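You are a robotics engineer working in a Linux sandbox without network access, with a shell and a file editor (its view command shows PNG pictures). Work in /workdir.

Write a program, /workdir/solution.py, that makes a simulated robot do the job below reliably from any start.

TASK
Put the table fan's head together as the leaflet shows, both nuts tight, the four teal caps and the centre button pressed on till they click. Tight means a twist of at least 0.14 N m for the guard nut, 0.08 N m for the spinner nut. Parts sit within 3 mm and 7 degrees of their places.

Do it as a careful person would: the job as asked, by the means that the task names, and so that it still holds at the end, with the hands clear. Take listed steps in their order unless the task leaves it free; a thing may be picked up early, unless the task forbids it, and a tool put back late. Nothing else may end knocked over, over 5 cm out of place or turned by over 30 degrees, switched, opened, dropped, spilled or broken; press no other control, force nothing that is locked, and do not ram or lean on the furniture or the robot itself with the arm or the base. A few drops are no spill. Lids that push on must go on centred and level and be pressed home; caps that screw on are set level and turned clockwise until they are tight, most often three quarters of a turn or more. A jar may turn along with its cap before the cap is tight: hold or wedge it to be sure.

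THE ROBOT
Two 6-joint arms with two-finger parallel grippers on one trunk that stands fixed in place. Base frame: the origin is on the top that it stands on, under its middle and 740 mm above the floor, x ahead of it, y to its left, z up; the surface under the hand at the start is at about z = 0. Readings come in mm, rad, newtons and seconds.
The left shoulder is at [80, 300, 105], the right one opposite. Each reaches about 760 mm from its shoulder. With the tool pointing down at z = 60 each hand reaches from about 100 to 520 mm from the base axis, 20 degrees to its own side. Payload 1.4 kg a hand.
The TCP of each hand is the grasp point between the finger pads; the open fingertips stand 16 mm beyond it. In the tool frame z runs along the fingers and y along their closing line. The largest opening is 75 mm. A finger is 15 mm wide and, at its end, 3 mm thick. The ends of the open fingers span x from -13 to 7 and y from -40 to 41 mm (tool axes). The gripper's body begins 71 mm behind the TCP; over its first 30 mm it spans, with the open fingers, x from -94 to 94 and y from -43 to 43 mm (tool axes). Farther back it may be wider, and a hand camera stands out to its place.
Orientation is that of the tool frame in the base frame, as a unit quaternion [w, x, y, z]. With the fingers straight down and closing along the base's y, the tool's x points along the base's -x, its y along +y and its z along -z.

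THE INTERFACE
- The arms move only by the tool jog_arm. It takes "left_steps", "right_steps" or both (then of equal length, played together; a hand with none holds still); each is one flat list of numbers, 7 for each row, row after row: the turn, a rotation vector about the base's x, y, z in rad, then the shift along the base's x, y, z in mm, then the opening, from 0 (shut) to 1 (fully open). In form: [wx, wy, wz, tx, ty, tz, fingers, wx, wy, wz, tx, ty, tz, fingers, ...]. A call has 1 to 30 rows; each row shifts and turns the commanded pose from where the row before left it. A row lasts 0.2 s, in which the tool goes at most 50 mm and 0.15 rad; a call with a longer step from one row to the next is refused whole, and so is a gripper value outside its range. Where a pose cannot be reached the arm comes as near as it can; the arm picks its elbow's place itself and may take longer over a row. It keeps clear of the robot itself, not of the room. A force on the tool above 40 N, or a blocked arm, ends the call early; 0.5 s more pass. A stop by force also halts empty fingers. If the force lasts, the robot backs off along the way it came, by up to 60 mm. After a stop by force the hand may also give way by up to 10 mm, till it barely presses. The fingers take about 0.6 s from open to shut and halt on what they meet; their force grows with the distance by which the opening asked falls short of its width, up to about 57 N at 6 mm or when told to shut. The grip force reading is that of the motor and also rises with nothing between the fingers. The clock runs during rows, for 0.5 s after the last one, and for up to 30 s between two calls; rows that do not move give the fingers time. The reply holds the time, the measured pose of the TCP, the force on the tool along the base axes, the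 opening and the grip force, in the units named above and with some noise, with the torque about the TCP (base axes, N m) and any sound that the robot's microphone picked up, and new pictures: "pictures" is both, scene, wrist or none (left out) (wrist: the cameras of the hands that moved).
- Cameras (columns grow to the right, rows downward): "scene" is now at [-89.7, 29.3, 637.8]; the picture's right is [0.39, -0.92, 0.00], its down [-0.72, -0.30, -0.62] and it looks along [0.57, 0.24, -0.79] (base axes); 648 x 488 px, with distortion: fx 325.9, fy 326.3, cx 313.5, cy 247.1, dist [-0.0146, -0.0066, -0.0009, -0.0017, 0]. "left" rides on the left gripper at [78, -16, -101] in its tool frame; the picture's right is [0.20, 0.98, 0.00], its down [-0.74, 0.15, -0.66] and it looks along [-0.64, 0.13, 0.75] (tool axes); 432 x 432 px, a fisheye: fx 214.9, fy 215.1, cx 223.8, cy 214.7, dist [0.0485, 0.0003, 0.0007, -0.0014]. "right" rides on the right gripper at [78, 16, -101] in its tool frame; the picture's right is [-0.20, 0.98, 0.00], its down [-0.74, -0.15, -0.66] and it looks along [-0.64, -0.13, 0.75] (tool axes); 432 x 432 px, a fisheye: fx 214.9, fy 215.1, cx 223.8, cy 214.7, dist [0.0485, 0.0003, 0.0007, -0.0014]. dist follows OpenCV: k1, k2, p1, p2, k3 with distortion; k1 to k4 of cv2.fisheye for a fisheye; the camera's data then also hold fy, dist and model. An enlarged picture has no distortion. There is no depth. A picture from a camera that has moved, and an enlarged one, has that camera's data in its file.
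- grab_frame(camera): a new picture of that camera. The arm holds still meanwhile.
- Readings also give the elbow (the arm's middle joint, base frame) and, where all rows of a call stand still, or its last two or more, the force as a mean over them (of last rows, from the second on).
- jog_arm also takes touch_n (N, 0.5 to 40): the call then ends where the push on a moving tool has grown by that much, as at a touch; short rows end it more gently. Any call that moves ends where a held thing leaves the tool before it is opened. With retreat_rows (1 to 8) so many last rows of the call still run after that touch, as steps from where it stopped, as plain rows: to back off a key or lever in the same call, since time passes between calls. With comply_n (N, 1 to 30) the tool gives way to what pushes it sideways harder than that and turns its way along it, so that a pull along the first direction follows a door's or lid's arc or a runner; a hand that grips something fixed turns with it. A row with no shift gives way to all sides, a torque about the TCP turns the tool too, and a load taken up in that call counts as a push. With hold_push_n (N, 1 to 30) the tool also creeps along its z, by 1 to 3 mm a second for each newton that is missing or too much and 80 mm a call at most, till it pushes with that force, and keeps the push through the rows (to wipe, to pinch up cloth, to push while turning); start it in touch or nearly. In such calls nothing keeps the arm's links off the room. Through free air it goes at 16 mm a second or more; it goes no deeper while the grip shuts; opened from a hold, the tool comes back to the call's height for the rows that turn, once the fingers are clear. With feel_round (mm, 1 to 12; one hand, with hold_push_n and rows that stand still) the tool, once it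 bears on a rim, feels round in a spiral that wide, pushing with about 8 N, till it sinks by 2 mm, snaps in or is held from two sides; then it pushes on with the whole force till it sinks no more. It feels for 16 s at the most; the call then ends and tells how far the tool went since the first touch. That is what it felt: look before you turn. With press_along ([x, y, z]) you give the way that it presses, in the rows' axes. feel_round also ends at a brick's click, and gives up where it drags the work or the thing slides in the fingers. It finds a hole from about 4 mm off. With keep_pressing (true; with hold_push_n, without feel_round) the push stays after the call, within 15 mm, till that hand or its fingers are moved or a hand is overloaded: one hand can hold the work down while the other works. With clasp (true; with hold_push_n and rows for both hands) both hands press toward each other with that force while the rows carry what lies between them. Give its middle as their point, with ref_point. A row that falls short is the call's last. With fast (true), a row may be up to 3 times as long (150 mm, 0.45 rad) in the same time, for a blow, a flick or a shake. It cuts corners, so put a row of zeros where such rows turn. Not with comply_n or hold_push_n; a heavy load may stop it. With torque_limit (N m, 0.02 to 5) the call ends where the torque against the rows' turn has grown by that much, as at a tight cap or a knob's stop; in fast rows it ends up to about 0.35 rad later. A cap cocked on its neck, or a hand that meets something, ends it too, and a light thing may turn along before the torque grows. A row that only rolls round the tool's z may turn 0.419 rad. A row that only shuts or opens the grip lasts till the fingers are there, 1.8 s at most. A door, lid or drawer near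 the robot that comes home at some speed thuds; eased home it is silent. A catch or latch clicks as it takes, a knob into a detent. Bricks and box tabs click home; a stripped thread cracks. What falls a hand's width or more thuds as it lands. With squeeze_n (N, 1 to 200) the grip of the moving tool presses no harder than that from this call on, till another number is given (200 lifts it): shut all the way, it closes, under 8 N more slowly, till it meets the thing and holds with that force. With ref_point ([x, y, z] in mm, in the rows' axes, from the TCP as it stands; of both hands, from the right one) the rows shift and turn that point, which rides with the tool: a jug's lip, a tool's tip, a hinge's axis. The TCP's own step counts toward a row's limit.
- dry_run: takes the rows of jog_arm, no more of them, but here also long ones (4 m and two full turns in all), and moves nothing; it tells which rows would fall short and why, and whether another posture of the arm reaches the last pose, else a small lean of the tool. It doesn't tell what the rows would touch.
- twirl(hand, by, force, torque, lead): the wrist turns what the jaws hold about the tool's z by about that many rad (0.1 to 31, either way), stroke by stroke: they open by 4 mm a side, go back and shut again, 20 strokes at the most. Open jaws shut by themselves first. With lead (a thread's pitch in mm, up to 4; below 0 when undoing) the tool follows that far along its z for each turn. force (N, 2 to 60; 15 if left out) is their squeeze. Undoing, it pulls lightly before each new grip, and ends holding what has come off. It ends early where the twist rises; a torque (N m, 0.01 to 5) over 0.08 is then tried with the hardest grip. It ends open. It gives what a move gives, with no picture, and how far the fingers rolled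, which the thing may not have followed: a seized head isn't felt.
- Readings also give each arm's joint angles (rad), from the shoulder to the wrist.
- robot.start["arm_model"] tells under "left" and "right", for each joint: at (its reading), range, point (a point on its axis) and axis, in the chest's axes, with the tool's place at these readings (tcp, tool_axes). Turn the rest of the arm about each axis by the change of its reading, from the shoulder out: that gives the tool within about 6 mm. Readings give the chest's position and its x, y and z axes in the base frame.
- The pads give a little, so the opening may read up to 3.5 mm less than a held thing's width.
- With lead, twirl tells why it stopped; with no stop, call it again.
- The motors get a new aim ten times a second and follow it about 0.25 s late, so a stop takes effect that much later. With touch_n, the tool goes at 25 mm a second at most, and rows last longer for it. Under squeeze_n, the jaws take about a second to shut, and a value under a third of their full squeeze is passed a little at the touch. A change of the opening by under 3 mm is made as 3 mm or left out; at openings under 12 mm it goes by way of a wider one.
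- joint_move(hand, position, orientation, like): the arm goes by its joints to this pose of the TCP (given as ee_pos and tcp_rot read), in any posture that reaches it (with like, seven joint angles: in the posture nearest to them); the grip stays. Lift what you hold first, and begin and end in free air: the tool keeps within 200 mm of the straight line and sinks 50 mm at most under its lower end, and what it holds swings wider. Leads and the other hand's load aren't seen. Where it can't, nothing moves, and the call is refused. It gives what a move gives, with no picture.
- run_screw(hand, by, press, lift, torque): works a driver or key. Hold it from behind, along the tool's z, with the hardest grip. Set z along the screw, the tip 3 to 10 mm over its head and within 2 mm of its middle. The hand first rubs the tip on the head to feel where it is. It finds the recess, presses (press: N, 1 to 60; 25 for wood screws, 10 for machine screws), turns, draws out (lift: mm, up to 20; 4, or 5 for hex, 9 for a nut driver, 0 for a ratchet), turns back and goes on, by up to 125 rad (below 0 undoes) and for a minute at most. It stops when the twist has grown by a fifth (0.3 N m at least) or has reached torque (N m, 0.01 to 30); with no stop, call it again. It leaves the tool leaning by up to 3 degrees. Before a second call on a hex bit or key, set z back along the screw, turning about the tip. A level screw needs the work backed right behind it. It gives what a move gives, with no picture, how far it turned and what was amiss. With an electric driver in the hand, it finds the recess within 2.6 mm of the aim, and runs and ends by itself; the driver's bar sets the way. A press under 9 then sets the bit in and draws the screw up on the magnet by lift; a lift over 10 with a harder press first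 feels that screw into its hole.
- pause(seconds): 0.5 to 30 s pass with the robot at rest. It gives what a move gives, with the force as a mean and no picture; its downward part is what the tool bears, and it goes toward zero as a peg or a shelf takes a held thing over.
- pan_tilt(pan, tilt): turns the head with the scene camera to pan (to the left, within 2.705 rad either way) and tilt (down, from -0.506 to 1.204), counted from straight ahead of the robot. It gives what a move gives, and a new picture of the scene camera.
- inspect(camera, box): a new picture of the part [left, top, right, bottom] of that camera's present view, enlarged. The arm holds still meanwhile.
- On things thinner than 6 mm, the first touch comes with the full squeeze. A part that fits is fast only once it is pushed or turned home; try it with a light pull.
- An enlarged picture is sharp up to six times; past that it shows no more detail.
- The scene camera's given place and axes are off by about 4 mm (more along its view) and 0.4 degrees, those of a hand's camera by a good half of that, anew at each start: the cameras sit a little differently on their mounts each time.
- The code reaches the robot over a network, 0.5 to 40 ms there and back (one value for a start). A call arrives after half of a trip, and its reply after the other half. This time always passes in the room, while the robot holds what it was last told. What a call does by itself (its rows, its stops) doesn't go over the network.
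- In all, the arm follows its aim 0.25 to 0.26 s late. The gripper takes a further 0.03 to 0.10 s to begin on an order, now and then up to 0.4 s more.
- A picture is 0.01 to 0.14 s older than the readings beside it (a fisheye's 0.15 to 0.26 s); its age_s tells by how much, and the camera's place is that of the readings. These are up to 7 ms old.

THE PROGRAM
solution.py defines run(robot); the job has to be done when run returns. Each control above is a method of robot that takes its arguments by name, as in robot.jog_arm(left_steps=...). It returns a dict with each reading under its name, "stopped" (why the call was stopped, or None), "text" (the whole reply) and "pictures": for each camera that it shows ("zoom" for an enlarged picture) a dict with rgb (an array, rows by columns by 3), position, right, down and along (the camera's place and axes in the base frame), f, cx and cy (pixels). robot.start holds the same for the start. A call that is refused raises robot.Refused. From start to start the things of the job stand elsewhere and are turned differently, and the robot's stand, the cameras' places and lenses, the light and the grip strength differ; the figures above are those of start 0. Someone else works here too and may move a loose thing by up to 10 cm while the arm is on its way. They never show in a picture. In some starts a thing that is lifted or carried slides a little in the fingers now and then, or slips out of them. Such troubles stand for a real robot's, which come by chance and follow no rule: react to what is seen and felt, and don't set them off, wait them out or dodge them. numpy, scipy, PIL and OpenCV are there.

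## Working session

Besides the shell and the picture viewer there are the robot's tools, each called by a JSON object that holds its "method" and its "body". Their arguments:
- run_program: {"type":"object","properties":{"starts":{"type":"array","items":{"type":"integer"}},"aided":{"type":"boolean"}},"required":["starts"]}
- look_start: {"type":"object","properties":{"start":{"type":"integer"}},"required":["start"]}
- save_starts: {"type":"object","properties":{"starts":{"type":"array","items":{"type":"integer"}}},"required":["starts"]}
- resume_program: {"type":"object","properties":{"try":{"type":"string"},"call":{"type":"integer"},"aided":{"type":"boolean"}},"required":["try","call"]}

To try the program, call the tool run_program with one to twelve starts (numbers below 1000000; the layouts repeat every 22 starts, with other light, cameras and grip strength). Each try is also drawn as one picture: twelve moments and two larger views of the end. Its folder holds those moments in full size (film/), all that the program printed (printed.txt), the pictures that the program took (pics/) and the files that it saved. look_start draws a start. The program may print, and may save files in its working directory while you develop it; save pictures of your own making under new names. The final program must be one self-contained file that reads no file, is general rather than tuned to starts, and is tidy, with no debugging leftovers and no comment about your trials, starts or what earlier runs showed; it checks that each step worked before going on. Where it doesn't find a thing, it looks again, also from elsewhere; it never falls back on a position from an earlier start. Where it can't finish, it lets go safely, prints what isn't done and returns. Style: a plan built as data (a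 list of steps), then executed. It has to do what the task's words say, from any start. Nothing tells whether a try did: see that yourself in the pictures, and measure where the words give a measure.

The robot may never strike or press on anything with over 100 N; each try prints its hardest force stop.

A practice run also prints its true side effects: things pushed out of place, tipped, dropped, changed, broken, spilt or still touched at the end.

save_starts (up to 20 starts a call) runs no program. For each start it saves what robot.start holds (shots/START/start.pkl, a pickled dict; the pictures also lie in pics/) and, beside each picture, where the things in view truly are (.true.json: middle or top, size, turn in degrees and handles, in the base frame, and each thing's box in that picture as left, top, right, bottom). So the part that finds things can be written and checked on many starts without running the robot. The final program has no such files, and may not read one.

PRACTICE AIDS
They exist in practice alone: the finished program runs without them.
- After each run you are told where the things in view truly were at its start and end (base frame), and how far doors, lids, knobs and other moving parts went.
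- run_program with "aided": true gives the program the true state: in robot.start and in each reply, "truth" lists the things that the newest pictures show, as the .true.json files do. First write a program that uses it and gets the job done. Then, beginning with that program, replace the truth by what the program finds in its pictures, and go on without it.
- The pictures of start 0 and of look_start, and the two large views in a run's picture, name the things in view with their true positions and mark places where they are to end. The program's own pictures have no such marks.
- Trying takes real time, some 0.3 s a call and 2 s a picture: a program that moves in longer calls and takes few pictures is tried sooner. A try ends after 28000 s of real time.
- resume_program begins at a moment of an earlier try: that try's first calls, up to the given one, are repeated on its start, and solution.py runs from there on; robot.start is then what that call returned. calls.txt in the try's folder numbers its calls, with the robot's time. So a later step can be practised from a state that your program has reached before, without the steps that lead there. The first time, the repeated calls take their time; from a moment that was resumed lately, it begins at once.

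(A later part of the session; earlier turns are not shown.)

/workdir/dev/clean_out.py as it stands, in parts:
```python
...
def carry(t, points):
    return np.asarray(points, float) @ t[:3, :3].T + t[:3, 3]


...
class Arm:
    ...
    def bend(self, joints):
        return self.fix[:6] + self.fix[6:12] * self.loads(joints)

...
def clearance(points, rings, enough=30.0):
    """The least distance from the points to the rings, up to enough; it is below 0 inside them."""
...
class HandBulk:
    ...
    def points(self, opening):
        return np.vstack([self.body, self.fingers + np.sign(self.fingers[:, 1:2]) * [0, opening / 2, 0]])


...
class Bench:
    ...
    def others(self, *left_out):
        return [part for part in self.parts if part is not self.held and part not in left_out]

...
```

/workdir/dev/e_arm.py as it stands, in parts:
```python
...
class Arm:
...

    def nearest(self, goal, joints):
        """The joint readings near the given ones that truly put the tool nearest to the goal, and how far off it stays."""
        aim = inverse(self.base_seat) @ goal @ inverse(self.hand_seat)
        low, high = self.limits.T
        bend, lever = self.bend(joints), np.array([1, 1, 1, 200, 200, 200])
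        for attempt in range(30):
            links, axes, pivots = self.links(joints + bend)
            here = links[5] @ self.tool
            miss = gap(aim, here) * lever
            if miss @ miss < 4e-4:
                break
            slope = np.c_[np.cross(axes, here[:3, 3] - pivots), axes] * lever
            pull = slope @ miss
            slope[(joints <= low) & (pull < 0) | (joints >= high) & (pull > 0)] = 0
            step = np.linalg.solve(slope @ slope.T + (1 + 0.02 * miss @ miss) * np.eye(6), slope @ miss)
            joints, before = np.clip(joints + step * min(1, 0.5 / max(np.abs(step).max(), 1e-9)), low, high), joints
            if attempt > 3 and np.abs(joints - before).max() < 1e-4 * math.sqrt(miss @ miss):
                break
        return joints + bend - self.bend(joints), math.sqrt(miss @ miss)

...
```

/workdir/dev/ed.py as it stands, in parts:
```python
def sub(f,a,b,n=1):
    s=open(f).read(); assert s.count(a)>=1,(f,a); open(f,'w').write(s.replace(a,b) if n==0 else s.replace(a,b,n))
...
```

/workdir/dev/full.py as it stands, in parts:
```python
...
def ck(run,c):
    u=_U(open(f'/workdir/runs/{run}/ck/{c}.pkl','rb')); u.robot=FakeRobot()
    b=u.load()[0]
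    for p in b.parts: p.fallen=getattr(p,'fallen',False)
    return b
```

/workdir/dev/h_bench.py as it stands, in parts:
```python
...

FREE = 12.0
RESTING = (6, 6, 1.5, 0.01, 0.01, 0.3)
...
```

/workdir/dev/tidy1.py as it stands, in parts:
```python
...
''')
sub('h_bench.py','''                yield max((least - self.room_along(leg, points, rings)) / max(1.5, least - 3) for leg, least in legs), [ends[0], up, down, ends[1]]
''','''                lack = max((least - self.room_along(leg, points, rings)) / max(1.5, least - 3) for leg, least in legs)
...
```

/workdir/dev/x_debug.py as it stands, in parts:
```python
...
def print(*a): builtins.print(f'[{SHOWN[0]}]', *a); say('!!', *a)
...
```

{"method": "run_program", "body": {"starts": [226,232,233,234,235,236,237,238,239,240,241,248]}}

```text
start 226: the program ran to its end; ended at 1366 s after 895 calls; force stops 0; side effects: none; picture: runs/072_start226/film.png
truly, at the start (base frame, mm): rear guard middle [775.0, 83.0, 35.0], turned 180.0 degrees; shaft spacer middle [535.0, 260.0, 24.0], turned -180.0 degrees; fan propeller middle [749.0, 266.0, 21.0], turned 60.0 degrees; front guard middle [169.0, 121.0, 32.0], turned 90.0 degrees; guard nut middle [514.0, 201.0, 17.0], turned 144.0 degrees; spinner nut middle [365.0, 194.0, 20.0], turned 163.0 degrees; guard cap middle [308.0, 152.0, 18.0], turned 106.0 degrees; guard cap middle [357.0, 124.0, 18.0], turned 21.0 degrees; guard cap middle [297.0, 255.0, 18.0], turned -133.0 degrees; guard cap middle [340.0, 265.0, 18.0], turned 111.0 degrees; centre button middle [230.0, 237.0, 18.0], turned 171.0 degrees; fan head leaflet middle [464.0, -172.0, 133.0], turned -177.0 degrees; fan job board middle [510.0, 145.0, 21.0], turned -180.0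 degrees; fan housing middle [510.0, 100.0, 69.0], turned -180.0 degrees
truly, at the end (base frame, mm): rear guard middle [510.0, 100.0, 97.0], turned -178.0 degrees; fan propeller middle [510.0, 105.0, 108.0], turned 137.0 degrees; front guard middle [510.0, 100.0, 128.0], turned 92.0 degrees; guard nut middle [510.0, 100.0, 82.0], turned 59.0 degrees; spinner nut middle [510.0, 100.0, 127.0], turned -155.0 degrees; guard cap middle [576.0, 37.0, 117.0], turned 134.0 degrees; guard cap middle [444.0, 162.0, 117.0], turned 8.0 degrees; guard cap middle [572.0, 166.0, 117.0], turned -144.0 degrees; guard cap middle [448.0, 34.0, 117.0], turned 106.0 degrees; centre button middle [510.0, 100.0, 150.0], turned 137.0 degrees; fan head leaflet middle [464.0, -172.0, 133.0], turned -177.0 degrees; fan job board middle [510.0, 145.0, 21.0], turned 180.0 degrees; fan housing middle [510.0, 100.0, 69.0], turned 180.0 degrees
[255] The fan's head is put together.

start 232: the program ran to its end; ended at 1372 s after 886 calls; force stops 0; side effects: none; picture: runs/072_start232/film.png
truly, at the start (base frame, mm): rear guard middle [775.0, 83.0, 35.0], turned 180.0 degrees; shaft spacer middle [535.0, 260.0, 24.0], turned -180.0 degrees; fan propeller middle [645.0, 258.0, 21.0], turned 86.0 degrees; front guard middle [162.0, 99.0, 32.0], turned -176.0 degrees; guard nut middle [503.0, 183.0, 17.0], turned 16.0 degrees; spinner nut middle [321.0, 97.0, 20.0], turned 57.0 degrees; guard cap middle [371.0, 211.0, 18.0], turned 66.0 degrees; guard cap middle [345.0, 150.0, 18.0], turned -128.0 degrees; guard cap middle [405.0, 101.0, 18.0], turned -74.0 degrees; guard cap middle [380.0, 138.0, 18.0], turned 158.0 degrees; centre button middle [263.0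, 300.0, 18.0], turned -84.0 degrees; fan head leaflet middle [487.0, -181.0, 133.0], turned 173.0 degrees; fan job board middle [510.0, 145.0, 21.0], turned 180.0 degrees; fan housing middle [510.0, 100.0, 69.0], turned -180.0 degrees; stabiliser chassis middle [510.0, -75.0, -148.0], turned -180.0 degrees; stabiliser job board middle [510.0, -63.0, -173.0], turned 180.0 degrees
truly, at the end (base frame, mm): rear guard middle [510.0, 100.0, 97.0], turned -178.0 degrees; fan propeller middle [515.0, 101.0, 108.0], turned 67.0 degrees; front guard middle [510.0, 100.0, 128.0], turned -88.0 degrees; guard nut middle [510.0, 100.0, 82.0], turned -8.0 degrees; spinner nut middle [510.0, 100.0, 127.0], turned 117.0 degrees; guard cap middle [577.0, 37.0, 117.0], turned 88.0 degrees; guard cap middle [573.0, 166.0, 117.0], turned -128.0 degrees; guard cap middle [448.0, 33.0, 117.0], turned -63.0 degrees; guard cap middle [444.0, 162.0, 117.0], turned 143.0 degrees; centre button middle [510.0, 100.0, 150.0], turned -139.0 degrees; fan head leaflet middle [487.0, -181.0, 133.0], turned 173.0 degrees; fan job board middle [510.0, 145.0, 21.0], turned 180.0 degrees; fan housing middle [510.0, 100.0, 69.0], turned 180.0 degrees; stabiliser chassis middle [510.0, -75.0, -148.0], turned -180.0 degrees; stabiliser job board middle [510.0, -63.0, -173.0], turned 180.0 degrees
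[247] The fan's head is put together.

start 233: the program ran to its end; ended at 1291 s after 840 calls; force stops 0; side effects: none; picture: runs/072_start233/film.png
truly, at the start (base frame, mm): rear guard middle [775.0, 83.0, 35.0], turned -180.0 degrees; shaft spacer middle [535.0, 260.0, 24.0], turned -180.0 degrees; fan propeller middle [690.0, 264.0, 21.0], turned 69.0 degrees; front guard middle [206.0, 107.0, 32.0], turned 10.0 degrees; guard nut middle [490.0, 205.0, 17.0], turned -180.0 degrees; spinner nut middle [412.0, 105.0, 20.0], turned 128.0 degrees; guard cap middle [346.0, 128.0, 18.0], turned 123.0 degrees; guard cap middle [356.0, 231.0, 18.0], turned -31.0 degrees; guard cap middle [416.0, 161.0, 18.0], turned 77.0 degrees; guard cap middle [424.0, 265.0, 18.0], turned 7.0 degrees; centre button middle [206.0, 321.0, 13.0], turned 158.0 degrees; fan job board middle [510.0, 145.0, 21.0], turned -180.0 degrees; fan housing middle [510.0, 100.0, 69.0], turned -180.0 degrees; fan head leaflet middle [584.0, -146.0, 133.0], turned -179.0 degrees
truly, at the end (base frame, mm): rear guard middle [510.0, 100.0, 97.0], turned -178.0 degrees; shaft spacer middle [511.0, 100.0, 93.0], turned 163.0 degrees; fan propeller middle [514.0, 104.0, 108.0], turned 106.0 degrees; front guard middle [510.0, 99.0, 128.0], turned 2.0 degrees; guard nut middle [510.0, 100.0, 82.0], turned 95.0 degrees; spinner nut middle [510.0, 100.0, 127.0], turned 172.0 degrees; guard cap middle [448.0, 33.0, 117.0], turned 74.0 degrees; guard cap middle [572.0, 167.0, 117.0], turned -40.0 degrees; guard cap middle [444.0, 162.0, 117.0], turned 35.0 degrees; guard cap middle [577.0, 38.0, 117.0], turned 22.0 degrees; centre button middle [510.0, 99.0, 150.0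], turned 32.0 degrees; fan head leaflet middle [584.0, -146.0, 133.0], turned -179.0 degrees; fan job board middle [510.0, 145.0, 21.0], turned 180.0 degrees; fan housing middle [510.0, 100.0, 69.0], turned -180.0 degrees
[188] put the front guard on: the arm was stopped: stopped in row 7 (left hand): the held thing left the tool
[267] The fan's head is put together.

start 234: the program ran to its end; ended at 1093 s after 708 calls; force stops 0; side effects: fan clip0 is still touched; fan front guard is still touched; picture: runs/072_start234/film.png
truly, at the start (base frame, mm): rear guard middle [775.0, 83.0, 35.0], turned 180.0 degrees; shaft spacer middle [535.0, 260.0, 24.0], turned -180.0 degrees; fan propeller middle [642.0, 231.0, 21.0], turned 180.0 degrees; front guard middle [289.0, 111.0, 32.0], turned -168.0 degrees; guard nut middle [519.0, 205.0, 17.0], turned -178.0 degrees; spinner nut middle [423.0, 133.0, 20.0], turned 27.0 degrees; guard cap middle [385.0, 253.0, 18.0], turned -20.0 degrees; guard cap middle [435.0, 175.0, 18.0], turned -64.0 degrees; guard cap middle [305.0, 237.0, 18.0], turned 3.0 degrees; guard cap middle [434.0, 224.0, 18.0], turned 157.0 degrees; centre button middle [161.0, 91.0, 18.0], turned -2.0 degrees; fan job board middle [510.0, 145.0, 21.0], turned 180.0 degrees; fan housing middle [510.0, 100.0, 69.0], turned 180.0 degrees; fan head leaflet middle [583.0, -147.0, 133.0], turned -177.0 degrees
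truly, at the end (base frame, mm): rear guard middle [510.0, 100.0, 97.0], turned -177.0 degrees; fan propeller middle [508.0, 105.0, 108.0], turned 167.0 degrees; front guard middle [511.0, 100.0, 128.0], turned -177.0 degrees; guard nut middle [510.0, 100.0, 82.0], turned 80.0 degrees; spinner nut middle [510.0, 100.0, 127.0], turned 121.0 degrees; guard cap middle [371.0, 220.0, 35.0], turned -178.0 degrees; guard cap middle [407.0, 288.0, 18.0], turned -46.0 degrees; guard cap middle [578.0, 39.0, 117.0], turned 29.0 degrees; guard cap middle [434.0, 224.0, 18.0], turned 157.0 degrees; centre button middle [161.0, 91.0, 18.0], turned -2.0 degrees; fan job board middle [510.0, 145.0, 21.0], turned -180.0 degrees; fan housing middle [510.0, 100.0, 69.0], turned -179.0 degrees; fan head leaflet middle [583.0, -147.0, 133.0], turned -177.0 degrees
[197] press cap 2 on: the arm was stopped: stopped in row 8 (left hand): the held thing left the tool
[205] press cap 2 on: the arm was stopped: stopped in row 6 (left hand): the arm was blocked (forearm on something outside)
[205] press cap 2 on: no room on the board for the cap
[205] press cap 2 on: no room on the board for the cap
[205] press cap 2 on: no room on the board for the cap
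[205] press cap 2 on: no room on the board for the cap
[205] take the hand clear: no room on the board for the cap
[205] take the hand clear: no room on the board for the cap
[205] take the hand clear: no room on the board for the cap
[205] take the hand clear: no room on the board for the cap
[205] take the hand clear: no room on the board for the cap
[205] take the hand clear: no room on the board for the cap
[205] Not done: press cap 2 on; press cap 3 on; press cap 4 on; press the centre button on; take the hand clear

start 235: the program ran to its end; ended at 1270 s after 823 calls; force stops 0; side effects: none; picture: runs/072_start235/film.png
truly, at the start (base frame, mm): rear guard middle [775.0, 83.0, 35.0], turned 180.0 degrees; shaft spacer middle [535.0, 260.0, 24.0], turned -180.0 degrees; fan propeller middle [663.0, 278.0, 21.0], turned 108.0 degrees; front guard middle [205.0, 77.0, 32.0], turned -176.0 degrees; guard nut middle [490.0, 205.0, 17.0], turned 180.0 degrees; spinner nut middle [376.0, 202.0, 20.0], turned -164.0 degrees; guard cap middle [334.0, 205.0, 18.0], turned -54.0 degrees; guard cap middle [302.0, 197.0, 18.0], turned -75.0 degrees; guard cap middle [322.0, 261.0, 18.0], turned 15.0 degrees; guard cap middle [427.0, 270.0, 18.0], turned -34.0 degrees; centre button middle [184.0, 254.0, 18.0], turned 135.0 degrees; fan head leaflet middle [506.0, -174.0, 133.0], turned -179.0 degrees; fan job board middle [510.0, 145.0, 21.0], turned -180.0 degrees; fan housing middle [510.0, 100.0, 69.0], turned -180.0 degrees
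truly, at the end (base frame, mm): rear guard middle [510.0, 100.0, 97.0], turned -178.0 degrees; fan propeller middle [515.0, 102.0, 108.0], turned 82.0 degrees; front guard middle [509.0, 100.0, 128.0], turned -178.0 degrees; guard nut middle [510.0, 100.0, 82.0], turned 92.0 degrees; spinner nut middle [510.0, 100.0, 127.0], turned -125.0 degrees; guard cap middle [573.0, 166.0, 117.0], turned -57.0 degrees; guard cap middle [444.0, 162.0, 117.0], turned -94.0 degrees; guard cap middle [448.0, 34.0, 117.0], turned -55.0 degrees; guard cap middle [576.0, 37.0, 117.0], turned -21.0 degrees; centre button middle [509.0, 100.0, 150.0], turned -152.0 degrees; fan head leaflet middle [506.0, -174.0, 133.0], turned -179.0 degrees; fan job board middle [510.0, 145.0, 21.0], turned 180.0 degrees; fan housing middle [510.0, 100.0, 69.0], turned -180.0 degrees
[238] The fan's head is put together.

start 236: the program ran to its end; ended at 1271 s after 839 calls; force stops 0; side effects: none; picture: runs/072_start236/film.png
truly, at the start (base frame, mm): rear guard middle [775.0, 83.0, 35.0], turned -180.0 degrees; shaft spacer middle [535.0, 260.0, 24.0], turned -180.0 degrees; fan propeller middle [642.0, 231.0, 21.0], turned 180.0 degrees; front guard middle [260.0, 83.0, 32.0], turned -180.0 degrees; guard nut middle [490.0, 205.0, 17.0], turned -180.0 degrees; spinner nut middle [428.0, 155.0, 20.0], turned -10.0 degrees; guard cap middle [404.0, 245.0, 18.0], turned 62.0 degrees; guard cap middle [306.0, 254.0, 18.0], turned -122.0 degrees; guard cap middle [472.0, 267.0, 18.0], turned 171.0 degrees; guard cap middle [323.0, 205.0, 18.0], turned -139.0 degrees; centre button middle [251.0, 212.0, 18.0], turned -177.0 degrees; fan job board middle [510.0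, 145.0, 21.0], turned 180.0 degrees; fan housing middle [510.0, 100.0, 69.0], turned 180.0 degrees; fan head leaflet middle [585.0, -163.0, 133.0], turned -177.0 degrees
truly, at the end (base frame, mm): rear guard middle [510.0, 100.0, 97.0], turned -180.0 degrees; fan propeller middle [508.0, 104.0, 108.0], turned 164.0 degrees; front guard middle [510.0, 100.0, 128.0], turned -180.0 degrees; guard nut middle [510.0, 100.0, 82.0], turned 79.0 degrees; spinner nut middle [510.0, 100.0, 127.0], turned 58.0 degrees; guard cap middle [445.0, 164.0, 117.0], turned 31.0 degrees; guard cap middle [446.0, 35.0, 117.0], turned -122.0 degrees; guard cap middle [574.0, 164.0, 117.0], turned 150.0 degrees; guard cap middle [575.0, 36.0, 117.0], turned -107.0 degrees; centre button middle [510.0, 100.0, 150.0], turned 152.0 degrees; fan head leaflet middle [585.0, -163.0, 133.0], turned -177.0 degrees; fan job board middle [510.0, 145.0, 21.0], turned 180.0 degrees; fan housing middle [510.0, 100.0, 69.0], turned 179.0 degrees
[245] The fan's head is put together.

start 237: the program ran to its end; ended at 1306 s after 867 calls; force stops 0; side effects: none; picture: runs/072_start237/film.png
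truly, at the start (base frame, mm): rear guard middle [775.0, 83.0, 35.0], turned -180.0 degrees; shaft spacer middle [535.0, 260.0, 24.0], turned -180.0 degrees; fan propeller middle [642.0, 231.0, 21.0], turned 180.0 degrees; front guard middle [260.0, 83.0, 32.0], turned 180.0 degrees; guard nut middle [537.0, 187.0, 17.0], turned 147.0 degrees; spinner nut middle [398.0, 246.0, 20.0], turned -119.0 degrees; guard cap middle [365.0, 123.0, 18.0], turned -166.0 degrees; guard cap middle [409.0, 169.0, 18.0], turned -158.0 degrees; guard cap middle [346.0, 192.0, 18.0], turned -31.0 degrees; guard cap middle [309.0, 239.0, 18.0], turned 151.0 degrees; centre button middle [192.0, 208.0, 18.0], turned 130.0 degrees; fan head leaflet middle [529.0, -183.0, 133.0], turned 178.0 degrees; fan job board middle [510.0, 145.0, 21.0], turned 180.0 degrees; fan housing middle [510.0, 100.0, 69.0], turned 180.0 degrees
truly, at the end (base frame, mm): rear guard middle [510.0, 100.0, 97.0], turned -178.0 degrees; shaft spacer middle [511.0, 100.0, 93.0], turned 106.0 degrees; fan propeller middle [515.0, 102.0, 108.0], turned 74.0 degrees; front guard middle [510.0, 100.0, 128.0], turned -178.0 degrees; guard nut middle [510.0, 100.0, 82.0], turned -163.0 degrees; spinner nut middle [510.0, 100.0, 127.0], turned -87.0 degrees; guard cap middle [448.0, 33.0, 117.0], turned 142.0 degrees; guard cap middle [577.0, 38.0, 117.0], turned -127.0 degrees; guard cap middle [573.0, 166.0, 117.0], turned -27.0 degrees; guard cap middle [444.0, 162.0, 117.0], turned 123.0 degrees; centre button middle [510.0, 100.0, 150.0], turned -158.0 degrees; fan head leaflet middle [529.0, -183.0, 133.0], turned 178.0 degrees; fan job board middle [510.0, 145.0, 21.0], turned 180.0 degrees; fan housing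 middle [510.0, 100.0, 69.0], turned -180.0 degrees
[245] The fan's head is put together.

start 238: the program ran to its end; ended at 1279 s after 870 calls; force stops 0; side effects: none; picture: runs/072_start238/film.png
truly, at the start (base frame, mm): rear guard middle [676.0, 76.0, 35.0], turned -177.0 degrees; shaft spacer middle [535.0, 260.0, 24.0], turned -180.0 degrees; fan propeller middle [693.0, 269.0, 21.0], turned -89.0 degrees; front guard middle [181.0, 108.0, 32.0], turned 170.0 degrees; guard nut middle [490.0, 205.0, 17.0], turned 180.0 degrees; spinner nut middle [367.0, 167.0, 20.0], turned 132.0 degrees; guard cap middle [366.0, 267.0, 18.0], turned 90.0 degrees; guard cap middle [381.0, 214.0, 18.0], turned 148.0 degrees; guard cap middle [327.0, 218.0, 18.0], turned 170.0 degrees; guard cap middle [369.0, 99.0, 18.0], turned -123.0 degrees; centre button middle [234.0, 277.0, 18.0], turned 89.0 degrees; fan head leaflet middle [515.0, -165.0, 133.0], turned 176.0 degrees; fan job board middle [510.0, 145.0, 21.0], turned -180.0 degrees; fan housing middle [510.0, 100.0, 69.0], turned -180.0 degrees
truly, at the end (base frame, mm): rear guard middle [510.0, 99.0, 97.0], turned -178.0 degrees; fan propeller middle [505.0, 98.0, 108.0], turned -105.0 degrees; front guard middle [511.0, 100.0, 128.0], turned -178.0 degrees; guard nut middle [510.0, 99.0, 82.0], turned 92.0 degrees; spinner nut middle [510.0, 99.0, 127.0], turned 178.0 degrees; guard cap middle [573.0, 166.0, 117.0], turned 77.0 degrees; guard cap middle [448.0, 33.0, 117.0], turned 85.0 degrees; guard cap middle [576.0, 37.0, 117.0], turned 17.0 degrees; guard cap middle [444.0, 162.0, 117.0], turned -148.0 degrees; centre button middle [511.0, 100.0, 150.0], turned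 30.0 degrees; fan head leaflet middle [515.0, -165.0, 133.0], turned 176.0 degrees; fan job board middle [510.0, 145.0, 21.0], turned 180.0 degrees; fan housing middle [510.0, 99.0, 69.0], turned 180.0 degrees
[194] press cap 1 on: the arm was stopped: stopped in row 8 (left hand): the held thing left the tool
[271] The fan's head is put together.

start 239: the program ran to its end; ended at 1318 s after 854 calls; force stops 0; side effects: none; picture: runs/072_start239/film.png
truly, at the start (base frame, mm): rear guard middle [775.0, 83.0, 35.0], turned 180.0 degrees; shaft spacer middle [535.0, 260.0, 24.0], turned -180.0 degrees; fan propeller middle [651.0, 251.0, 21.0], turned -86.0 degrees; front guard middle [260.0, 83.0, 32.0], turned 180.0 degrees; guard nut middle [460.0, 219.0, 17.0], turned 80.0 degrees; guard cap middle [373.0, 148.0, 18.0], turned -161.0 degrees; guard cap middle [408.0, 136.0, 18.0], turned 118.0 degrees; guard cap middle [374.0, 111.0, 18.0], turned -93.0 degrees; guard cap middle [400.0, 184.0, 18.0], turned -99.0 degrees; centre button middle [239.0, 305.0, 18.0], turned 162.0 degrees; fan head leaflet middle [472.0, -177.0, 133.0], turned 176.0 degrees; fan job board middle [510.0, 145.0, 21.0], turned -180.0 degrees; fan housing middle [510.0, 100.0, 69.0], turned -180.0 degrees; stabiliser job board middle [510.0, -63.0, -173.0], turned 180.0 degrees
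truly, at the end (base frame, mm): rear guard middle [510.0, 100.0, 97.0], turned -178.0 degrees; fan propeller middle [506.0, 98.0, 108.0], turned -105.0 degrees; front guard middle [510.0, 99.0, 128.0], turned -178.0 degrees; guard nut middle [510.0, 100.0, 82.0], turned 58.0 degrees; spinner nut middle [510.0, 100.0, 127.0], turned 5.0 degrees; guard cap middle [448.0, 33.0, 117.0], turned 126.0 degrees; guard cap middle [573.0, 166.0, 117.0], turned 119.0 degrees; guard cap middle [444.0, 162.0, 117.0], turned -117.0 degrees; guard cap middle [577.0, 38.0, 117.0], turned -57.0 degrees; centre button middle [510.0, 99.0, 150.0], turned 76.0 degrees; fan head leaflet middle [472.0, -177.0, 133.0], turned 176.0 degrees; fan job board middle [510.0, 145.0, 21.0], turned 180.0 degrees; fan housing middle [510.0, 100.0, 69.0], turned -180.0 degrees; stabiliser job board middle [510.0, -63.0, -173.0], turned 180.0 degrees
[248] The fan's head is put together.

start 240: the program ran to its end; ended at 1377 s after 906 calls; force stops 0; side effects: none; picture: runs/072_start240/film.png
truly, at the start (base frame, mm): rear guard middle [774.0, 79.0, 49.0], turned -168.0 degrees; shaft spacer middle [535.0, 261.0, 24.0], turned -180.0 degrees; fan propeller middle [711.0, 265.0, 21.0], turned 89.0 degrees; front guard middle [260.0, 83.0, 32.0], turned -180.0 degrees; guard nut middle [474.0, 187.0, 17.0], turned 97.0 degrees; spinner nut middle [387.0, 204.0, 20.0], turned 100.0 degrees; guard cap middle [382.0, 100.0, 18.0], turned -29.0 degrees; guard cap middle [346.0, 220.0, 18.0], turned -22.0 degrees; guard cap middle [420.0, 159.0, 18.0], turned -22.0 degrees; guard cap middle [412.0, 245.0, 18.0], turned 118.0 degrees; centre button middle [248.0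, 299.0, 18.0], turned -80.0 degrees; fan job board middle [511.0, 147.0, 21.0], turned -180.0 degrees; fan housing middle [511.0, 102.0, 69.0], turned 180.0 degrees
truly, at the end (base frame, mm): rear guard middle [511.0, 102.0, 97.0], turned -179.0 degrees; fan propeller middle [516.0, 103.0, 108.0], turned 69.0 degrees; front guard middle [511.0, 101.0, 128.0], turned -179.0 degrees; guard nut middle [511.0, 102.0, 82.0], turned 59.0 degrees; spinner nut middle [511.0, 102.0, 127.0], turned 137.0 degrees; guard cap middle [448.0, 36.0, 117.0], turned -31.0 degrees; guard cap middle [576.0, 38.0, 117.0], turned 17.0 degrees; guard cap middle [445.0, 165.0, 117.0], turned -45.0 degrees; guard cap middle [574.0, 167.0, 117.0], turned 167.0 degrees; centre button middle [511.0, 101.0, 150.0], turned -134.0 degrees; fan job board middle [511.0, 147.0, 21.0], turned -180.0 degrees; fan housing middle [511.0, 102.0, 69.0], turned 179.0 degrees
[256] The fan's head is put together.

start 241: the program ran to its end; ended at 1332 s after 866 calls; force stops 0; side effects: none; picture: runs/072_start241/film.png
truly, at the start (base frame, mm): rear guard middle [775.0, 83.0, 35.0], turned -180.0 degrees; shaft spacer middle [535.0, 260.0, 24.0], turned -180.0 degrees; fan propeller middle [642.0, 231.0, 21.0], turned -180.0 degrees; front guard middle [182.0, 79.0, 32.0], turned 103.0 degrees; guard nut middle [490.0, 205.0, 17.0], turned -180.0 degrees; spinner nut middle [351.0, 115.0, 20.0], turned -28.0 degrees; guard cap middle [382.0, 201.0, 18.0], turned -167.0 degrees; guard cap middle [399.0, 98.0, 18.0], turned -81.0 degrees; guard cap middle [452.0, 267.0, 18.0], turned -141.0 degrees; guard cap middle [498.0, 268.0, 18.0], turned 116.0 degrees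; centre button middle [279.0, 265.0, 18.0], turned -8.0 degrees; fan head leaflet middle [465.0, -169.0, 133.0], turned -176.0 degrees; fan job board middle [510.0, 145.0, 21.0], turned -180.0 degrees; fan housing middle [510.0, 100.0, 69.0], turned -180.0 degrees
truly, at the end (base frame, mm): rear guard middle [510.0, 99.0, 97.0], turned -179.0 degrees; fan propeller middle [508.0, 104.0, 108.0], turned 163.0 degrees; front guard middle [510.0, 100.0, 128.0], turned -179.0 degrees; guard nut middle [510.0, 99.0, 82.0], turned 90.0 degrees; spinner nut middle [510.0, 99.0, 127.0], turned 29.0 degrees; guard cap middle [447.0, 34.0, 117.0], turned -179.0 degrees; guard cap middle [445.0, 163.0, 117.0], turned -107.0 degrees; guard cap middle [575.0, 36.0, 117.0], turned -127.0 degrees; guard cap middle [574.0, 165.0, 117.0], turned 90.0 degrees; centre button middle [510.0, 100.0, 150.0], turned -54.0 degrees; fan head leaflet middle [465.0, -169.0, 133.0], turned -176.0 degrees; fan job board middle [510.0, 145.0, 21.0], turned 180.0 degrees; fan housing middle [510.0, 99.0, 69.0], turned 179.0 degrees
[158] put the front guard on: the arm was stopped: stopped in row 6 (left hand): the held thing left the tool
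[235] The fan's head is put together.

start 248: the program ran to its end; ended at 1315 s after 865 calls; force stops 0; side effects: none; picture: runs/072_start248/film.png
truly, at the start (base frame, mm): rear guard middle [775.0, 83.0, 35.0], turned 180.0 degrees; shaft spacer middle [535.0, 260.0, 24.0], turned -180.0 degrees; fan propeller middle [749.0, 266.0, 21.0], turned 60.0 degrees; front guard middle [169.0, 121.0, 32.0], turned 90.0 degrees; guard nut middle [514.0, 201.0, 17.0], turned 144.0 degrees; spinner nut middle [365.0, 194.0, 20.0], turned 163.0 degrees; guard cap middle [308.0, 152.0, 18.0], turned 106.0 degrees; guard cap middle [357.0, 124.0, 18.0], turned 21.0 degrees; guard cap middle [297.0, 255.0, 18.0], turned -133.0 degrees; guard cap middle [340.0, 265.0, 18.0], turned 111.0 degrees; centre button middle [230.0, 237.0, 18.0], turned 171.0 degrees; fan head leaflet middle [464.0, -172.0, 133.0], turned -177.0 degrees; fan job board middle [510.0, 145.0, 21.0], turned -180.0 degrees; fan housing middle [510.0, 100.0, 69.0], turned -180.0 degrees
truly, at the end (base frame, mm): rear guard middle [510.0, 100.0, 97.0], turned -178.0 degrees; shaft spacer middle [510.0, 100.0, 93.0], turned -158.0 degrees; fan propeller middle [512.0, 104.0, 108.0], turned 117.0 degrees; front guard middle [510.0, 100.0, 128.0], turned 92.0 degrees; guard nut middle [510.0, 100.0, 82.0], turned 56.0 degrees; spinner nut middle [510.0, 100.0, 127.0], turned -156.0 degrees; guard cap middle [448.0, 33.0, 117.0], turned 60.0 degrees; guard cap middle [572.0, 167.0, 117.0], turned 28.0 degrees; guard cap middle [443.0, 162.0, 117.0], turned -164.0 degrees; guard cap middle [577.0, 38.0, 117.0], turned 114.0 degrees; centre button middle [510.0, 100.0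, 150.0], turned 136.0 degrees; fan head leaflet middle [464.0, -172.0, 133.0], turned -177.0 degrees; fan job board middle [510.0, 145.0, 21.0], turned 180.0 degrees; fan housing middle [510.0, 100.0, 69.0], turned -180.0 degrees
[249] The fan's head is put together.
```

```bash
cd /workdir/runs; grep -A200 "== press cap 2" 072_start234/log.txt | grep -v ">> ..stops so far: [0-9]*'\]" | cut -c1-210 | head -60; ls 072_start234/film 072_start234/ck
```

```text
[194] == press cap 2 on call 646 t1004 wall1614 cpu105
[194] way merit 21.3 [-7.09 37.00] elbow 2.35 [394.06 258.34 20.76]
[195]  lying cap 0.97 164 [397.19 258.78 11.35] [3.12 0.44 -0.00 -0.03 -0.16 1.38]
[196]  lying cap 0.94 194 [398.08 258.09 11.15] [0.89 -0.69 -0.20 0.10 -0.29 -0.24]
[196]  down t1019 tip [398.23 257.95 20.53] az-7.5 lean36.9 w26.0 g0.1 F [-0.20 -0.80 -0.40] M [0.00 0.02 -0.03]
[196]  shut t1020 tip [397.85 258.00 19.92] az-7.5 lean36.9 w13.9 g26.2 F [-0.20 0.11 0.29] M [0.02 0.00 0.03]
[197]  held 0.96 [0.32 -0.62 0.80 -2.72 -0.09 -0.03] 13.9
[197] bring [-28.66 36.49] [0.21 0.66 0.99 0.91 1.39 -0.23]
[197]    >> ['heard: thud', 'stopped in row 8 (left hand): the held thing left the tool; the commanded pose is now the measured one']
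[197] !! press cap 2 on: the arm was stopped: stopped in row 8 (left hand): the held thing left the tool
[197] == press cap 2 on call 660 t1024 wall1643 cpu112
[198] spot cap 0.67 [370.00 244.00 11.00]
[199]  fallen cap ['0:0.61', '34:0.42', '39:0.44', '60:0.36', '90:0.35', '110:0.38', '143:0.61', '180:0.89'] 135 [374.19 242.79 27.11]
[200] way merit -93.9 [-16.03 48.00] elbow 2.64 [372.17 243.37 13.98]
[201]  fallen cap ['2:0.69', '12:0.38', '38:0.37', '72:0.25', '90:0.57', '122:0.25', '143:0.52', '180:0.85'] 199 [377.15 242.61 25.27]
[203]  fallen cap ['3:0.74', '21:0.31', '39:0.24', '73:0.16', '90:0.56', '115:0.19', '142:0.31', '180:0.81'] 230 [377.80 243.02 25.26]
[204]  down t1044 tip [375.50 244.01 11.73] az-16.2 lean48.3 w26.0 g0.1 F [0.20 0.30 -0.20] M [-0.04 0.02 -0.02]
[204]  shut t1045 tip [376.37 244.69 11.50] az-15.9 lean48.2 w14.3 g25.0 F [0.07 0.01 -0.01] M [0.00 0.01 0.01]
[205]  held 0.90 [0.77 1.04 -0.08 0.08 0.16 -0.02] 14.3
[205] tumble [372.00 238.00 11.00] [-86.22 -34.00] 97.97910585924174
[205]    >> ['the left forearm leant on something, up to 9 N']
[205]    >> ['the left forearm leant on something, up to 4 N']
[205]    >> ['the left forearm leant on something, up to 14 N']
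[205]    >> ['the left forearm leant on something, up to 22 N']
[205]    >> ['the left forearm leant on something, up to 27 N']
[205]    >> ['the left forearm leant on something, up to 33 N', 'hardest press of base, trunk or arm so far: 33 N']
[205]    >> ['the left forearm leant on something, up to 37 N', 'hardest press of base, trunk or arm so far: 37 N', 'stops so far: 1', 'stopped in row 6 (left hand): the arm was blocked (forearm on something ou
[205] !! press cap 2 on: the arm was stopped: stopped in row 6 (left hand): the arm was blocked (forearm on something outside)
[205] == press cap 2 on call 689 t1063 wall1725 cpu117
[205]    >> ['hardest press of base, trunk or arm so far: 37 N', 'stops so far: 1']
[205]    >> ['hardest press of base, trunk or arm so far: 37 N', 'stops so far: 1']
[205]    >> ['hardest press of base, trunk or arm so far: 37 N', 'stops so far: 1']
[205] !! press cap 2 on: no room on the board for the cap
[205] == press cap 2 on call 692 t1066 wall1738 cpu118
[205]    >> ['hardest press of base, trunk or arm so far: 37 N', 'stops so far: 1']
[205]    >> ['hardest press of base, trunk or arm so far: 37 N', 'stops so far: 1']
[205] !! press cap 2 on: no room on the board for the cap
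[205] == press cap 2 on call 694 t1069 wall1753 cpu119
[205]    >> ['hardest press of base, trunk or arm so far: 37 N', 'stops so far: 1']
[205]    >> ['hardest press of base, trunk or arm so far: 37 N', 'stops so far: 1']
[205] !! press cap 2 on: no room on the board for the cap
[205] == press cap 2 on call 696 t1072 wall1770 cpu120
[205]    >> ['hardest press of base, trunk or arm so far: 37 N', 'stops so far: 1']
[205]    >> ['hardest press of base, trunk or arm so far: 37 N', 'stops so far: 1']
[205] !! press cap 2 on: no room on the board for the cap
[205] == take the hand clear call 698 t1075 wall1786 cpu122
[205] !! take the hand clear: no room on the board for the cap
[205] == take the hand clear call 698 t1075 wall1788 cpu123
[205]    >> ['hardest press of base, trunk or arm so far: 37 N', 'stops so far: 1']
[205]    >> ['hardest press of base, trunk or arm so far: 37 N', 'stops so far: 1']
[205] !! take the hand clear: no room on the board for the cap
[205] == take the hand clear call 700 t1080 wall1809 cpu124
[205]    >> ['hardest press of base, trunk or arm so far: 37 N', 'stops so far: 1']
[205]    >> ['hardest press of base, trunk or arm so far: 37 N', 'stops so far: 1']
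[205] !! take the hand clear: no room on the board for the cap
[205] == take the hand clear call 702 t1083 wall1826 cpu125
[205]    >> ['hardest press of base, trunk or arm so far: 37 N', 'stops so far: 1']
[205]    >> ['hardest press of base, trunk or arm so far: 37 N', 'stops so far: 1']
[205] !! take the hand clear: no room on the board for the cap
[205] == take the hand clear call 704 t1086 wall1844 cpu127
072_start234/ck:
148.pkl
2.pkl
236.pkl
285.pkl
358.pkl
407.pkl
461.pkl
498.pkl
50.pkl
574.pkl
609.pkl
646.pkl
660.pkl
689.pkl
692.pkl
694.pkl
696.pkl
698.pkl
7.pkl
700.pkl
702.pkl
704.pkl
706.pkl
79.pkl

072_start234/film:
00_0s.png
01_34s.png
02_82s.png
03_124s.png
04_174s.png
05_241s.png
06_383s.png
07_534s.png
08_658s.png
09_769s.png
10_952s.png
11_1093s.png
```

View /workdir/runs/072_start234/film/11_1093s.png

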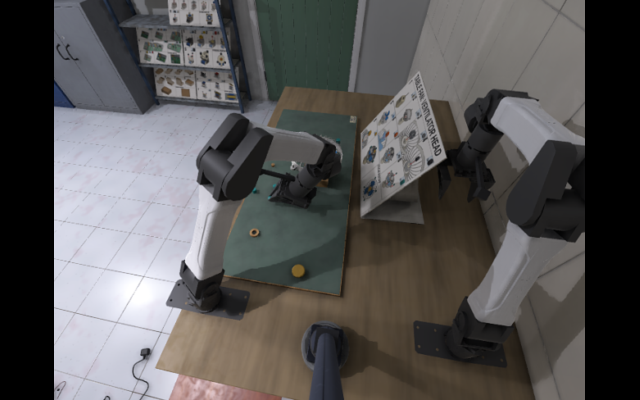

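```bash
cd /workdir; cat dev/full.py; grep -h "leant\|hardest press" runs/06[4-9]_*/log.txt runs/07*/log.txt | grep -v "stops so far" | cut -c1-150 | sort | uniq -c | sort -rn | head -20; grep -l "leant" runs/*/log.txt | tr '\n' ' '; python - <<'E'
import pickle,glob,numpy as np
f=glob.glob('/workdir/shots/*/start.pkl')[0]
s=pickle.load(open(f,'rb')); m=s['arm_model']['left']
for k in m: print(k, np.round(np.array(m[k],float),2).tolist())
E
```

```text
exec(open('/workdir/dev/tools.py').read())
_load('g_room','g_spot','h_bench','h_find','i_grip','j_fit','n_plan')
_src=open('/workdir/dev/x_debug.py').read()
exec(_src[_src.index('class _U'):_src.index('def begin')])
K6 = np.array([1, 1, 1, 1 / DEG, 1 / DEG, 1 / DEG])
say=print
def show(*a,**k): pass
class FakeRobot:
    class Refused(Exception): pass
    def dry_run(s,**k): return dict(text='')
def ck(run,c):
    u=_U(open(f'/workdir/runs/{run}/ck/{c}.pkl','rb')); u.robot=FakeRobot()
    b=u.load()[0]
    for p in b.parts: p.fallen=getattr(p,'fallen',False)
    return b
      1 [205]    >> ['the left forearm leant on something, up to 9 N']
      1 [205]    >> ['the left forearm leant on something, up to 4 N']
      1 [205]    >> ['the left forearm leant on something, up to 33 N', 'hardest press of base, trunk or arm so far: 33 N']
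      1 [205]    >> ['the left forearm leant on something, up to 27 N']
      1 [205]    >> ['the left forearm leant on something, up to 22 N']
      1 [205]    >> ['the left forearm leant on something, up to 14 N']
runs/055_start100/log.txt runs/072_start234/log.txt at [0.01, 0.45, 0.0, 1.31, 1.41, 1.57, 0.01]
range [[-2.58, 3.02], [-1.54, 2.06], [0.0, 0.0], [0.03, 3.05], [-1.54, 1.54], [0.03, 3.11], [-2.06, 2.06]]
point [[60.0, 300.0, -40.9], [80.0, 299.8, 0.0], [80.0, 299.8, 0.0], [194.7, 299.1, 237.8], [446.5, 297.5, 252.0], [484.0, 297.3, 177.0], [443.5, 297.4, 142.8]]
axis [[0.0, 0.0, -1.0], [0.01, 1.0, 0.0], [0.0, 0.0, 0.0], [0.01, 1.0, 0.0], [0.01, 1.0, 0.0], [1.0, -0.01, -0.03], [0.03, 0.0, 1.0]]
slides [0.0, 0.0, 0.0, 0.0, 0.0, 0.0, 0.0]
tcp [395.9, 297.1, 13.1]
tool_axes [[-1.0, 0.0, 0.03], [0.0, 1.0, -0.0], [-0.03, -0.0, -1.0]]
```

```bash
cd /workdir/dev; grep -n "leant" -B4 ../runs/055_start100/log.txt | cut -c1-170 | head -12; cat > /tmp/t1.py <<'E'
exec(open('/workdir/dev/full.py').read())
import glob
b=ck('072_start234',689)
j=b.hand.joints; print('joints',j, 'tip',b.hand.tip)
def limb(j):
    links,axes,piv=b.arm.links(j+b.arm.bend(j)); return carry(b.arm.base_seat,piv), axes
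piv,axes=limb(j)
rings=np.vstack([p.rings() for p in b.others()])
for n,p in (('elbow',piv[2]),('fore.5',(piv[2]+piv[3])/2),('fore.75',.25*piv[2]+.75*piv[3]),('pitch',piv[3]),('mid',(piv[3]+piv[4])/2),('yaw',piv[4]),('roll',piv[5])):
    print(n,p,round(clearance(p[None],rings,200),1))
print('bulk',clearance(carry(b.hand.at,b.bulk.points(14)),rings,100))
print(axes)
b=ck('072_start234',660); print(b.hand.joints)
E
python /tmp/t1.py
```

```text
574-[301]    >> ['stops so far: 2, the hardest at 47 N']
575-[302]  held 0.91 [-0.30 0.59 -0.14 -0.41 0.02 0.19] 14.3
576-[302] tumble [410.00 270.00 11.00] [70.10 52.00] 16.327726389696814
577-[302] detour [-3.37, -3.37, -2.51, -0.86]
578:[302]    >> ['the left forearm leant on something, up to 6 N', 'stops so far: 2, the hardest at 47 N']
579:[302]    >> ['the left forearm leant on something, up to 4 N', 'stops so far: 2, the hardest at 47 N']
580:[302]    >> ['the left forearm leant on something, up to 9 N', 'stops so far: 2, the hardest at 47 N']
581:[302]    >> ['the left forearm leant on something, up to 13 N', 'stops so far: 2, the hardest at 47 N']
582:[302]    >> ['the left forearm leant on something, up to 16 N', 'stops so far: 2, the hardest at 47 N']
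583:[302]    >> ['the left forearm leant on something, up to 22 N', 'stops so far: 2, the hardest at 47 N']
584:[302]    >> ['the left forearm leant on something, up to 23 N', 'stops so far: 2, the hardest at 47 N']
585:[302]    >> ['the left forearm leant on something, up to 23 N', 'stops so far: 2, the hardest at 47 N']
joints [ 0.56  0.59  1.58  1.31  1.99 -0.84] tip [383.99 232.22  35.76]
elbow [197.36 211.89 323.45] 200
fore.5 [298.07 149.16 280.64] 200
fore.75 [348.43 117.79 259.24] 162.2
pitch [398.79  86.42 237.83] 117.1
mid [406.57  81.84 196.87] 78.7
yaw [414.35  77.26 155.9 ] 44.1
roll [383.22 115.37 136.19] 60.1
bulk 9.379240286645741
[[ 0.    0.   -1.  ]
 [ 0.53  0.85 -0.  ]
 [ 0.53  0.85  0.  ]
 [ 0.53  0.85  0.  ]
 [ 0.82 -0.51 -0.28]
 [-0.03 -0.51  0.86]]
[ 0.12 -0.07  1.78  0.85  1.49 -0.01]
```

```bash
cd /workdir/dev; python - <<'E'
from ed import *
sub('e_arm.py','''    def nearest(self, goal, joints):''','''    def forearm(self, joints):
        """Points along the middle of the forearm and the wrist."""
        elbow, upper, lower = carry(self.base_seat, self.links(joints + self.bend(joints))[2][2:5])
        return np.array([(elbow + upper) / 2, (elbow + 3 * upper) / 4, upper, (upper + lower) / 2, lower])

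    def nearest(self, goal, joints):''')
sub('h_bench.py','FREE = 12.0','FREE, FOREARM_RADIUS = 12.0, 48.0')
E
sed -n '/def moving_points/,/def allowed/p' h_bench.py; sed -n '/def merit/,/def set_ways/p' i_grip.py;  sed -n '/def lay_down/,/def ways_to_draw/p' i_grip.py; sed -n '/def note/,/def rest/p;/def settle/,/def sink/p' f_hand.py
```

```text
    def moving_points(self):
        points = self.bulk.points(max(self.hand.opening, self.hand.width))
        if self.held:
            points = np.vstack([points, carry(self.in_hand, skin(self.held.kind.mesh, 9.0))])
        return points

    def room_along(self, path, points, rings):
        """The least clearance of the tool's points, from the rings and the board, on a path of joint readings."""
        least = 30.0
        for start, end in zip(path, path[1:]):
            count = 1 + int(np.abs(end - start) @ [50, 50, 35, 20, 15, 10])
            for k in range(count + 1):
                there = carry(self.arm.true_pose(start + (end - start) * k / count), points)
                least = min(least, clearance(there, rings), there[:, 2].min() - BOARD)
        return least

    def allowed(self, path):
    def merit(self, tool, rise, points, rings, least=3.0, best_swing=0.0, margin=0.03):
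        """How well the tool can stand here and rise; None if it cannot."""
        merit = 0.0
        for height in (rise, 0):
            joints = self.arm.solve(shifted(tool, height * UP), self.arm.home, margin)
            if joints is None:
                return None
            merit += np.interp(self.arm.room(joints), (-0.25, 0.03, 0.25), (-12, 0, 3))
        there, rings = carry(tool, points), rings[rings[:, 5] > carry(tool, TIP)[2] - 1]
        low = there[np.linalg.norm(there - carry(tool, TIP), axis=1) > 60, 2].min() - BOARD
        room = min(low, *(clearance(there + height * UP, rings, 12) for height in (0, 15, 30, 50, 75)))
        swing = wrap(stance_of(tool)[0] - self.arm.bearing(tool[:3, 3]))
        merit += 0.4 * (clearance(there, SHOULDER, 30) - 30)
        return merit + room - (4.5 if best_swing else 1.5) * abs(swing - best_swing) if room > least else None

    def set_ways(self, part, in_hand, seat):
    def lay_down(self, tool):
        """Lowers the held part onto the board, with the tool in that pose, and lets go of it."""
        part, hand = self.held, self.hand
        hand.settle(shifted(tool, 4 * UP), 2.0, 1.5)
        tool[:2, 3] = hand.at[:2, 3]
        hand.follow([tool, tool], 3.0, [0, 0.7])
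        state(self, ' put')
        self.release()
        if not self.sight_lying(part, 8):
            part.fallen = True
            self.search(part)

    def move_aside(self, part, seat=None):
        spot = self.free_spot(part, seat)
        say('aside', part.kind.name, part.place, spot.at[:3, 3])
        if self.held is not part:
            self.take(part, spot)
        angle = self.bring(spot)
        self.check_hold()
        self.lay_down(spot.at @ upright((0, 0, 0), angle) @ inverse(self.in_hand))

    def turning_place(self, part, points, rings):
        """A bare place for the part, and an azimuth at which the hand can lean far both ways there."""
        places = (*self.bare_places(part), np.r_[part.ball[0][:2], BOARD])
        for most, place in itertools.product(TUMBLE_LEANS[:-3:-1], places):
            ways = []
            for azimuth in self.arm.bearing(place) + np.arange(-90, 91, 15) * DEG:
                tools = [gripping(place + 7 * UP, azimuth, lean, PAD) for lean in (TUMBLE_LEANS[0], most)]
                merits = [self.merit(tool, 35, points, rings) for tool in tools]
                ways.append((None if None in merits else sum(merits), azimuth))
            if best_first(ways) and self.is_handy(Part(part.kind, pose(place)), self.others(part)):
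                return place, best_first(ways)[0][1]
        raise Trouble(f"no room on the board to turn the {part.kind.name} over")

    def tumble(self, part):
        """Takes a part that has fallen over and lays it down again, turned toward upright by up to a quarter turn."""
        points, rings = self.bulk.points(GRIPS[part.kind].opening), rings_of(self.others(part))
        place, facing = self.turning_place(part, points, rings)
        on_end = abs(part.at[2, 2]) > 0.985
        azimuths = math.atan2(part.at[1, 2], part.at[0, 2]) + np.arange(0, 360, 15 if on_end else 180) * DEG
        ways = []
        for tool in (gripping(part.ball[0], azimuth, lean, PAD) for azimuth in azimuths for lean in TUMBLE_LEANS):
            if (merit := self.merit(tool, 8, points, rings, margin=-0.17)) is not None:
                ends = [pose(rot=leaning(0, lean)) @ inverse(tool) @ part.at for lean in TUMBLE_LEANS]
                ways.append((merit - min(map(awkwardness, ends)), tool))
        tool = self.first_allowed(best_first(ways))
        if tool is None:
            self.draw_out(part)
        elif self.pick_up(part, tool):
            leans = np.arange(-34, 58, 2) * DEG
            ends = [lying(part.kind, place, leaning(facing, lean) @ self.in_hand[:3, :3]) for lean in leans]
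            for tool in (at @ inverse(self.in_hand) for at in sorted(ends, key=awkwardness)):
                if self.merit(tool, 14, points, rings) is not None:
                    say('tumble', place, np.array(stance_of(tool)) / DEG, tilt_of(tool @ self.in_hand) / DEG)
                    self.travel(shifted(tool, 14 * UP))
                    part.fallen = True
                    return self.lay_down(tool)
            raise Trouble(f"no way to lay the {part.kind.name} down")

    def ways_to_draw(self, part):
    def note(self, reply):
        w, x, y, z = reply["left_tcp_rot"]
        self.read = pose(reply["left_ee_pos"], Rotation.from_quat([x, y, z, w]).as_matrix())
        self.joints = np.array(reply["left_joint angles"])[self.arm.moving]
        self.force, self.moment = np.array(reply.get("left_mean force", reply["left_force"])), np.array(reply["left_moment"])
        self.width, self.stopped = reply["left_gripper_width"], reply["stopped"]
        self.sounds += [line for line in reply["text"].splitlines() if line.startswith("heard")]

    def rest(self):
    def settle(self, goal, across=0.6, upright=1.2, tries=7):
        """Creeps to the goal, in free air, till the readings are that near to it."""
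        for _ in range(tries):
            miss = gap(goal, self.at)
            if math.hypot(*miss[:2]) < across and abs(miss[2]) < upright and np.linalg.norm(miss[3:]) < DEG:
                break
            self.trim(0.9)
            self.glide(goal, np.clip(np.linalg.norm(miss[:3]) / 6, 0.5, 6.0))

    def sink(self, goal, push):
```

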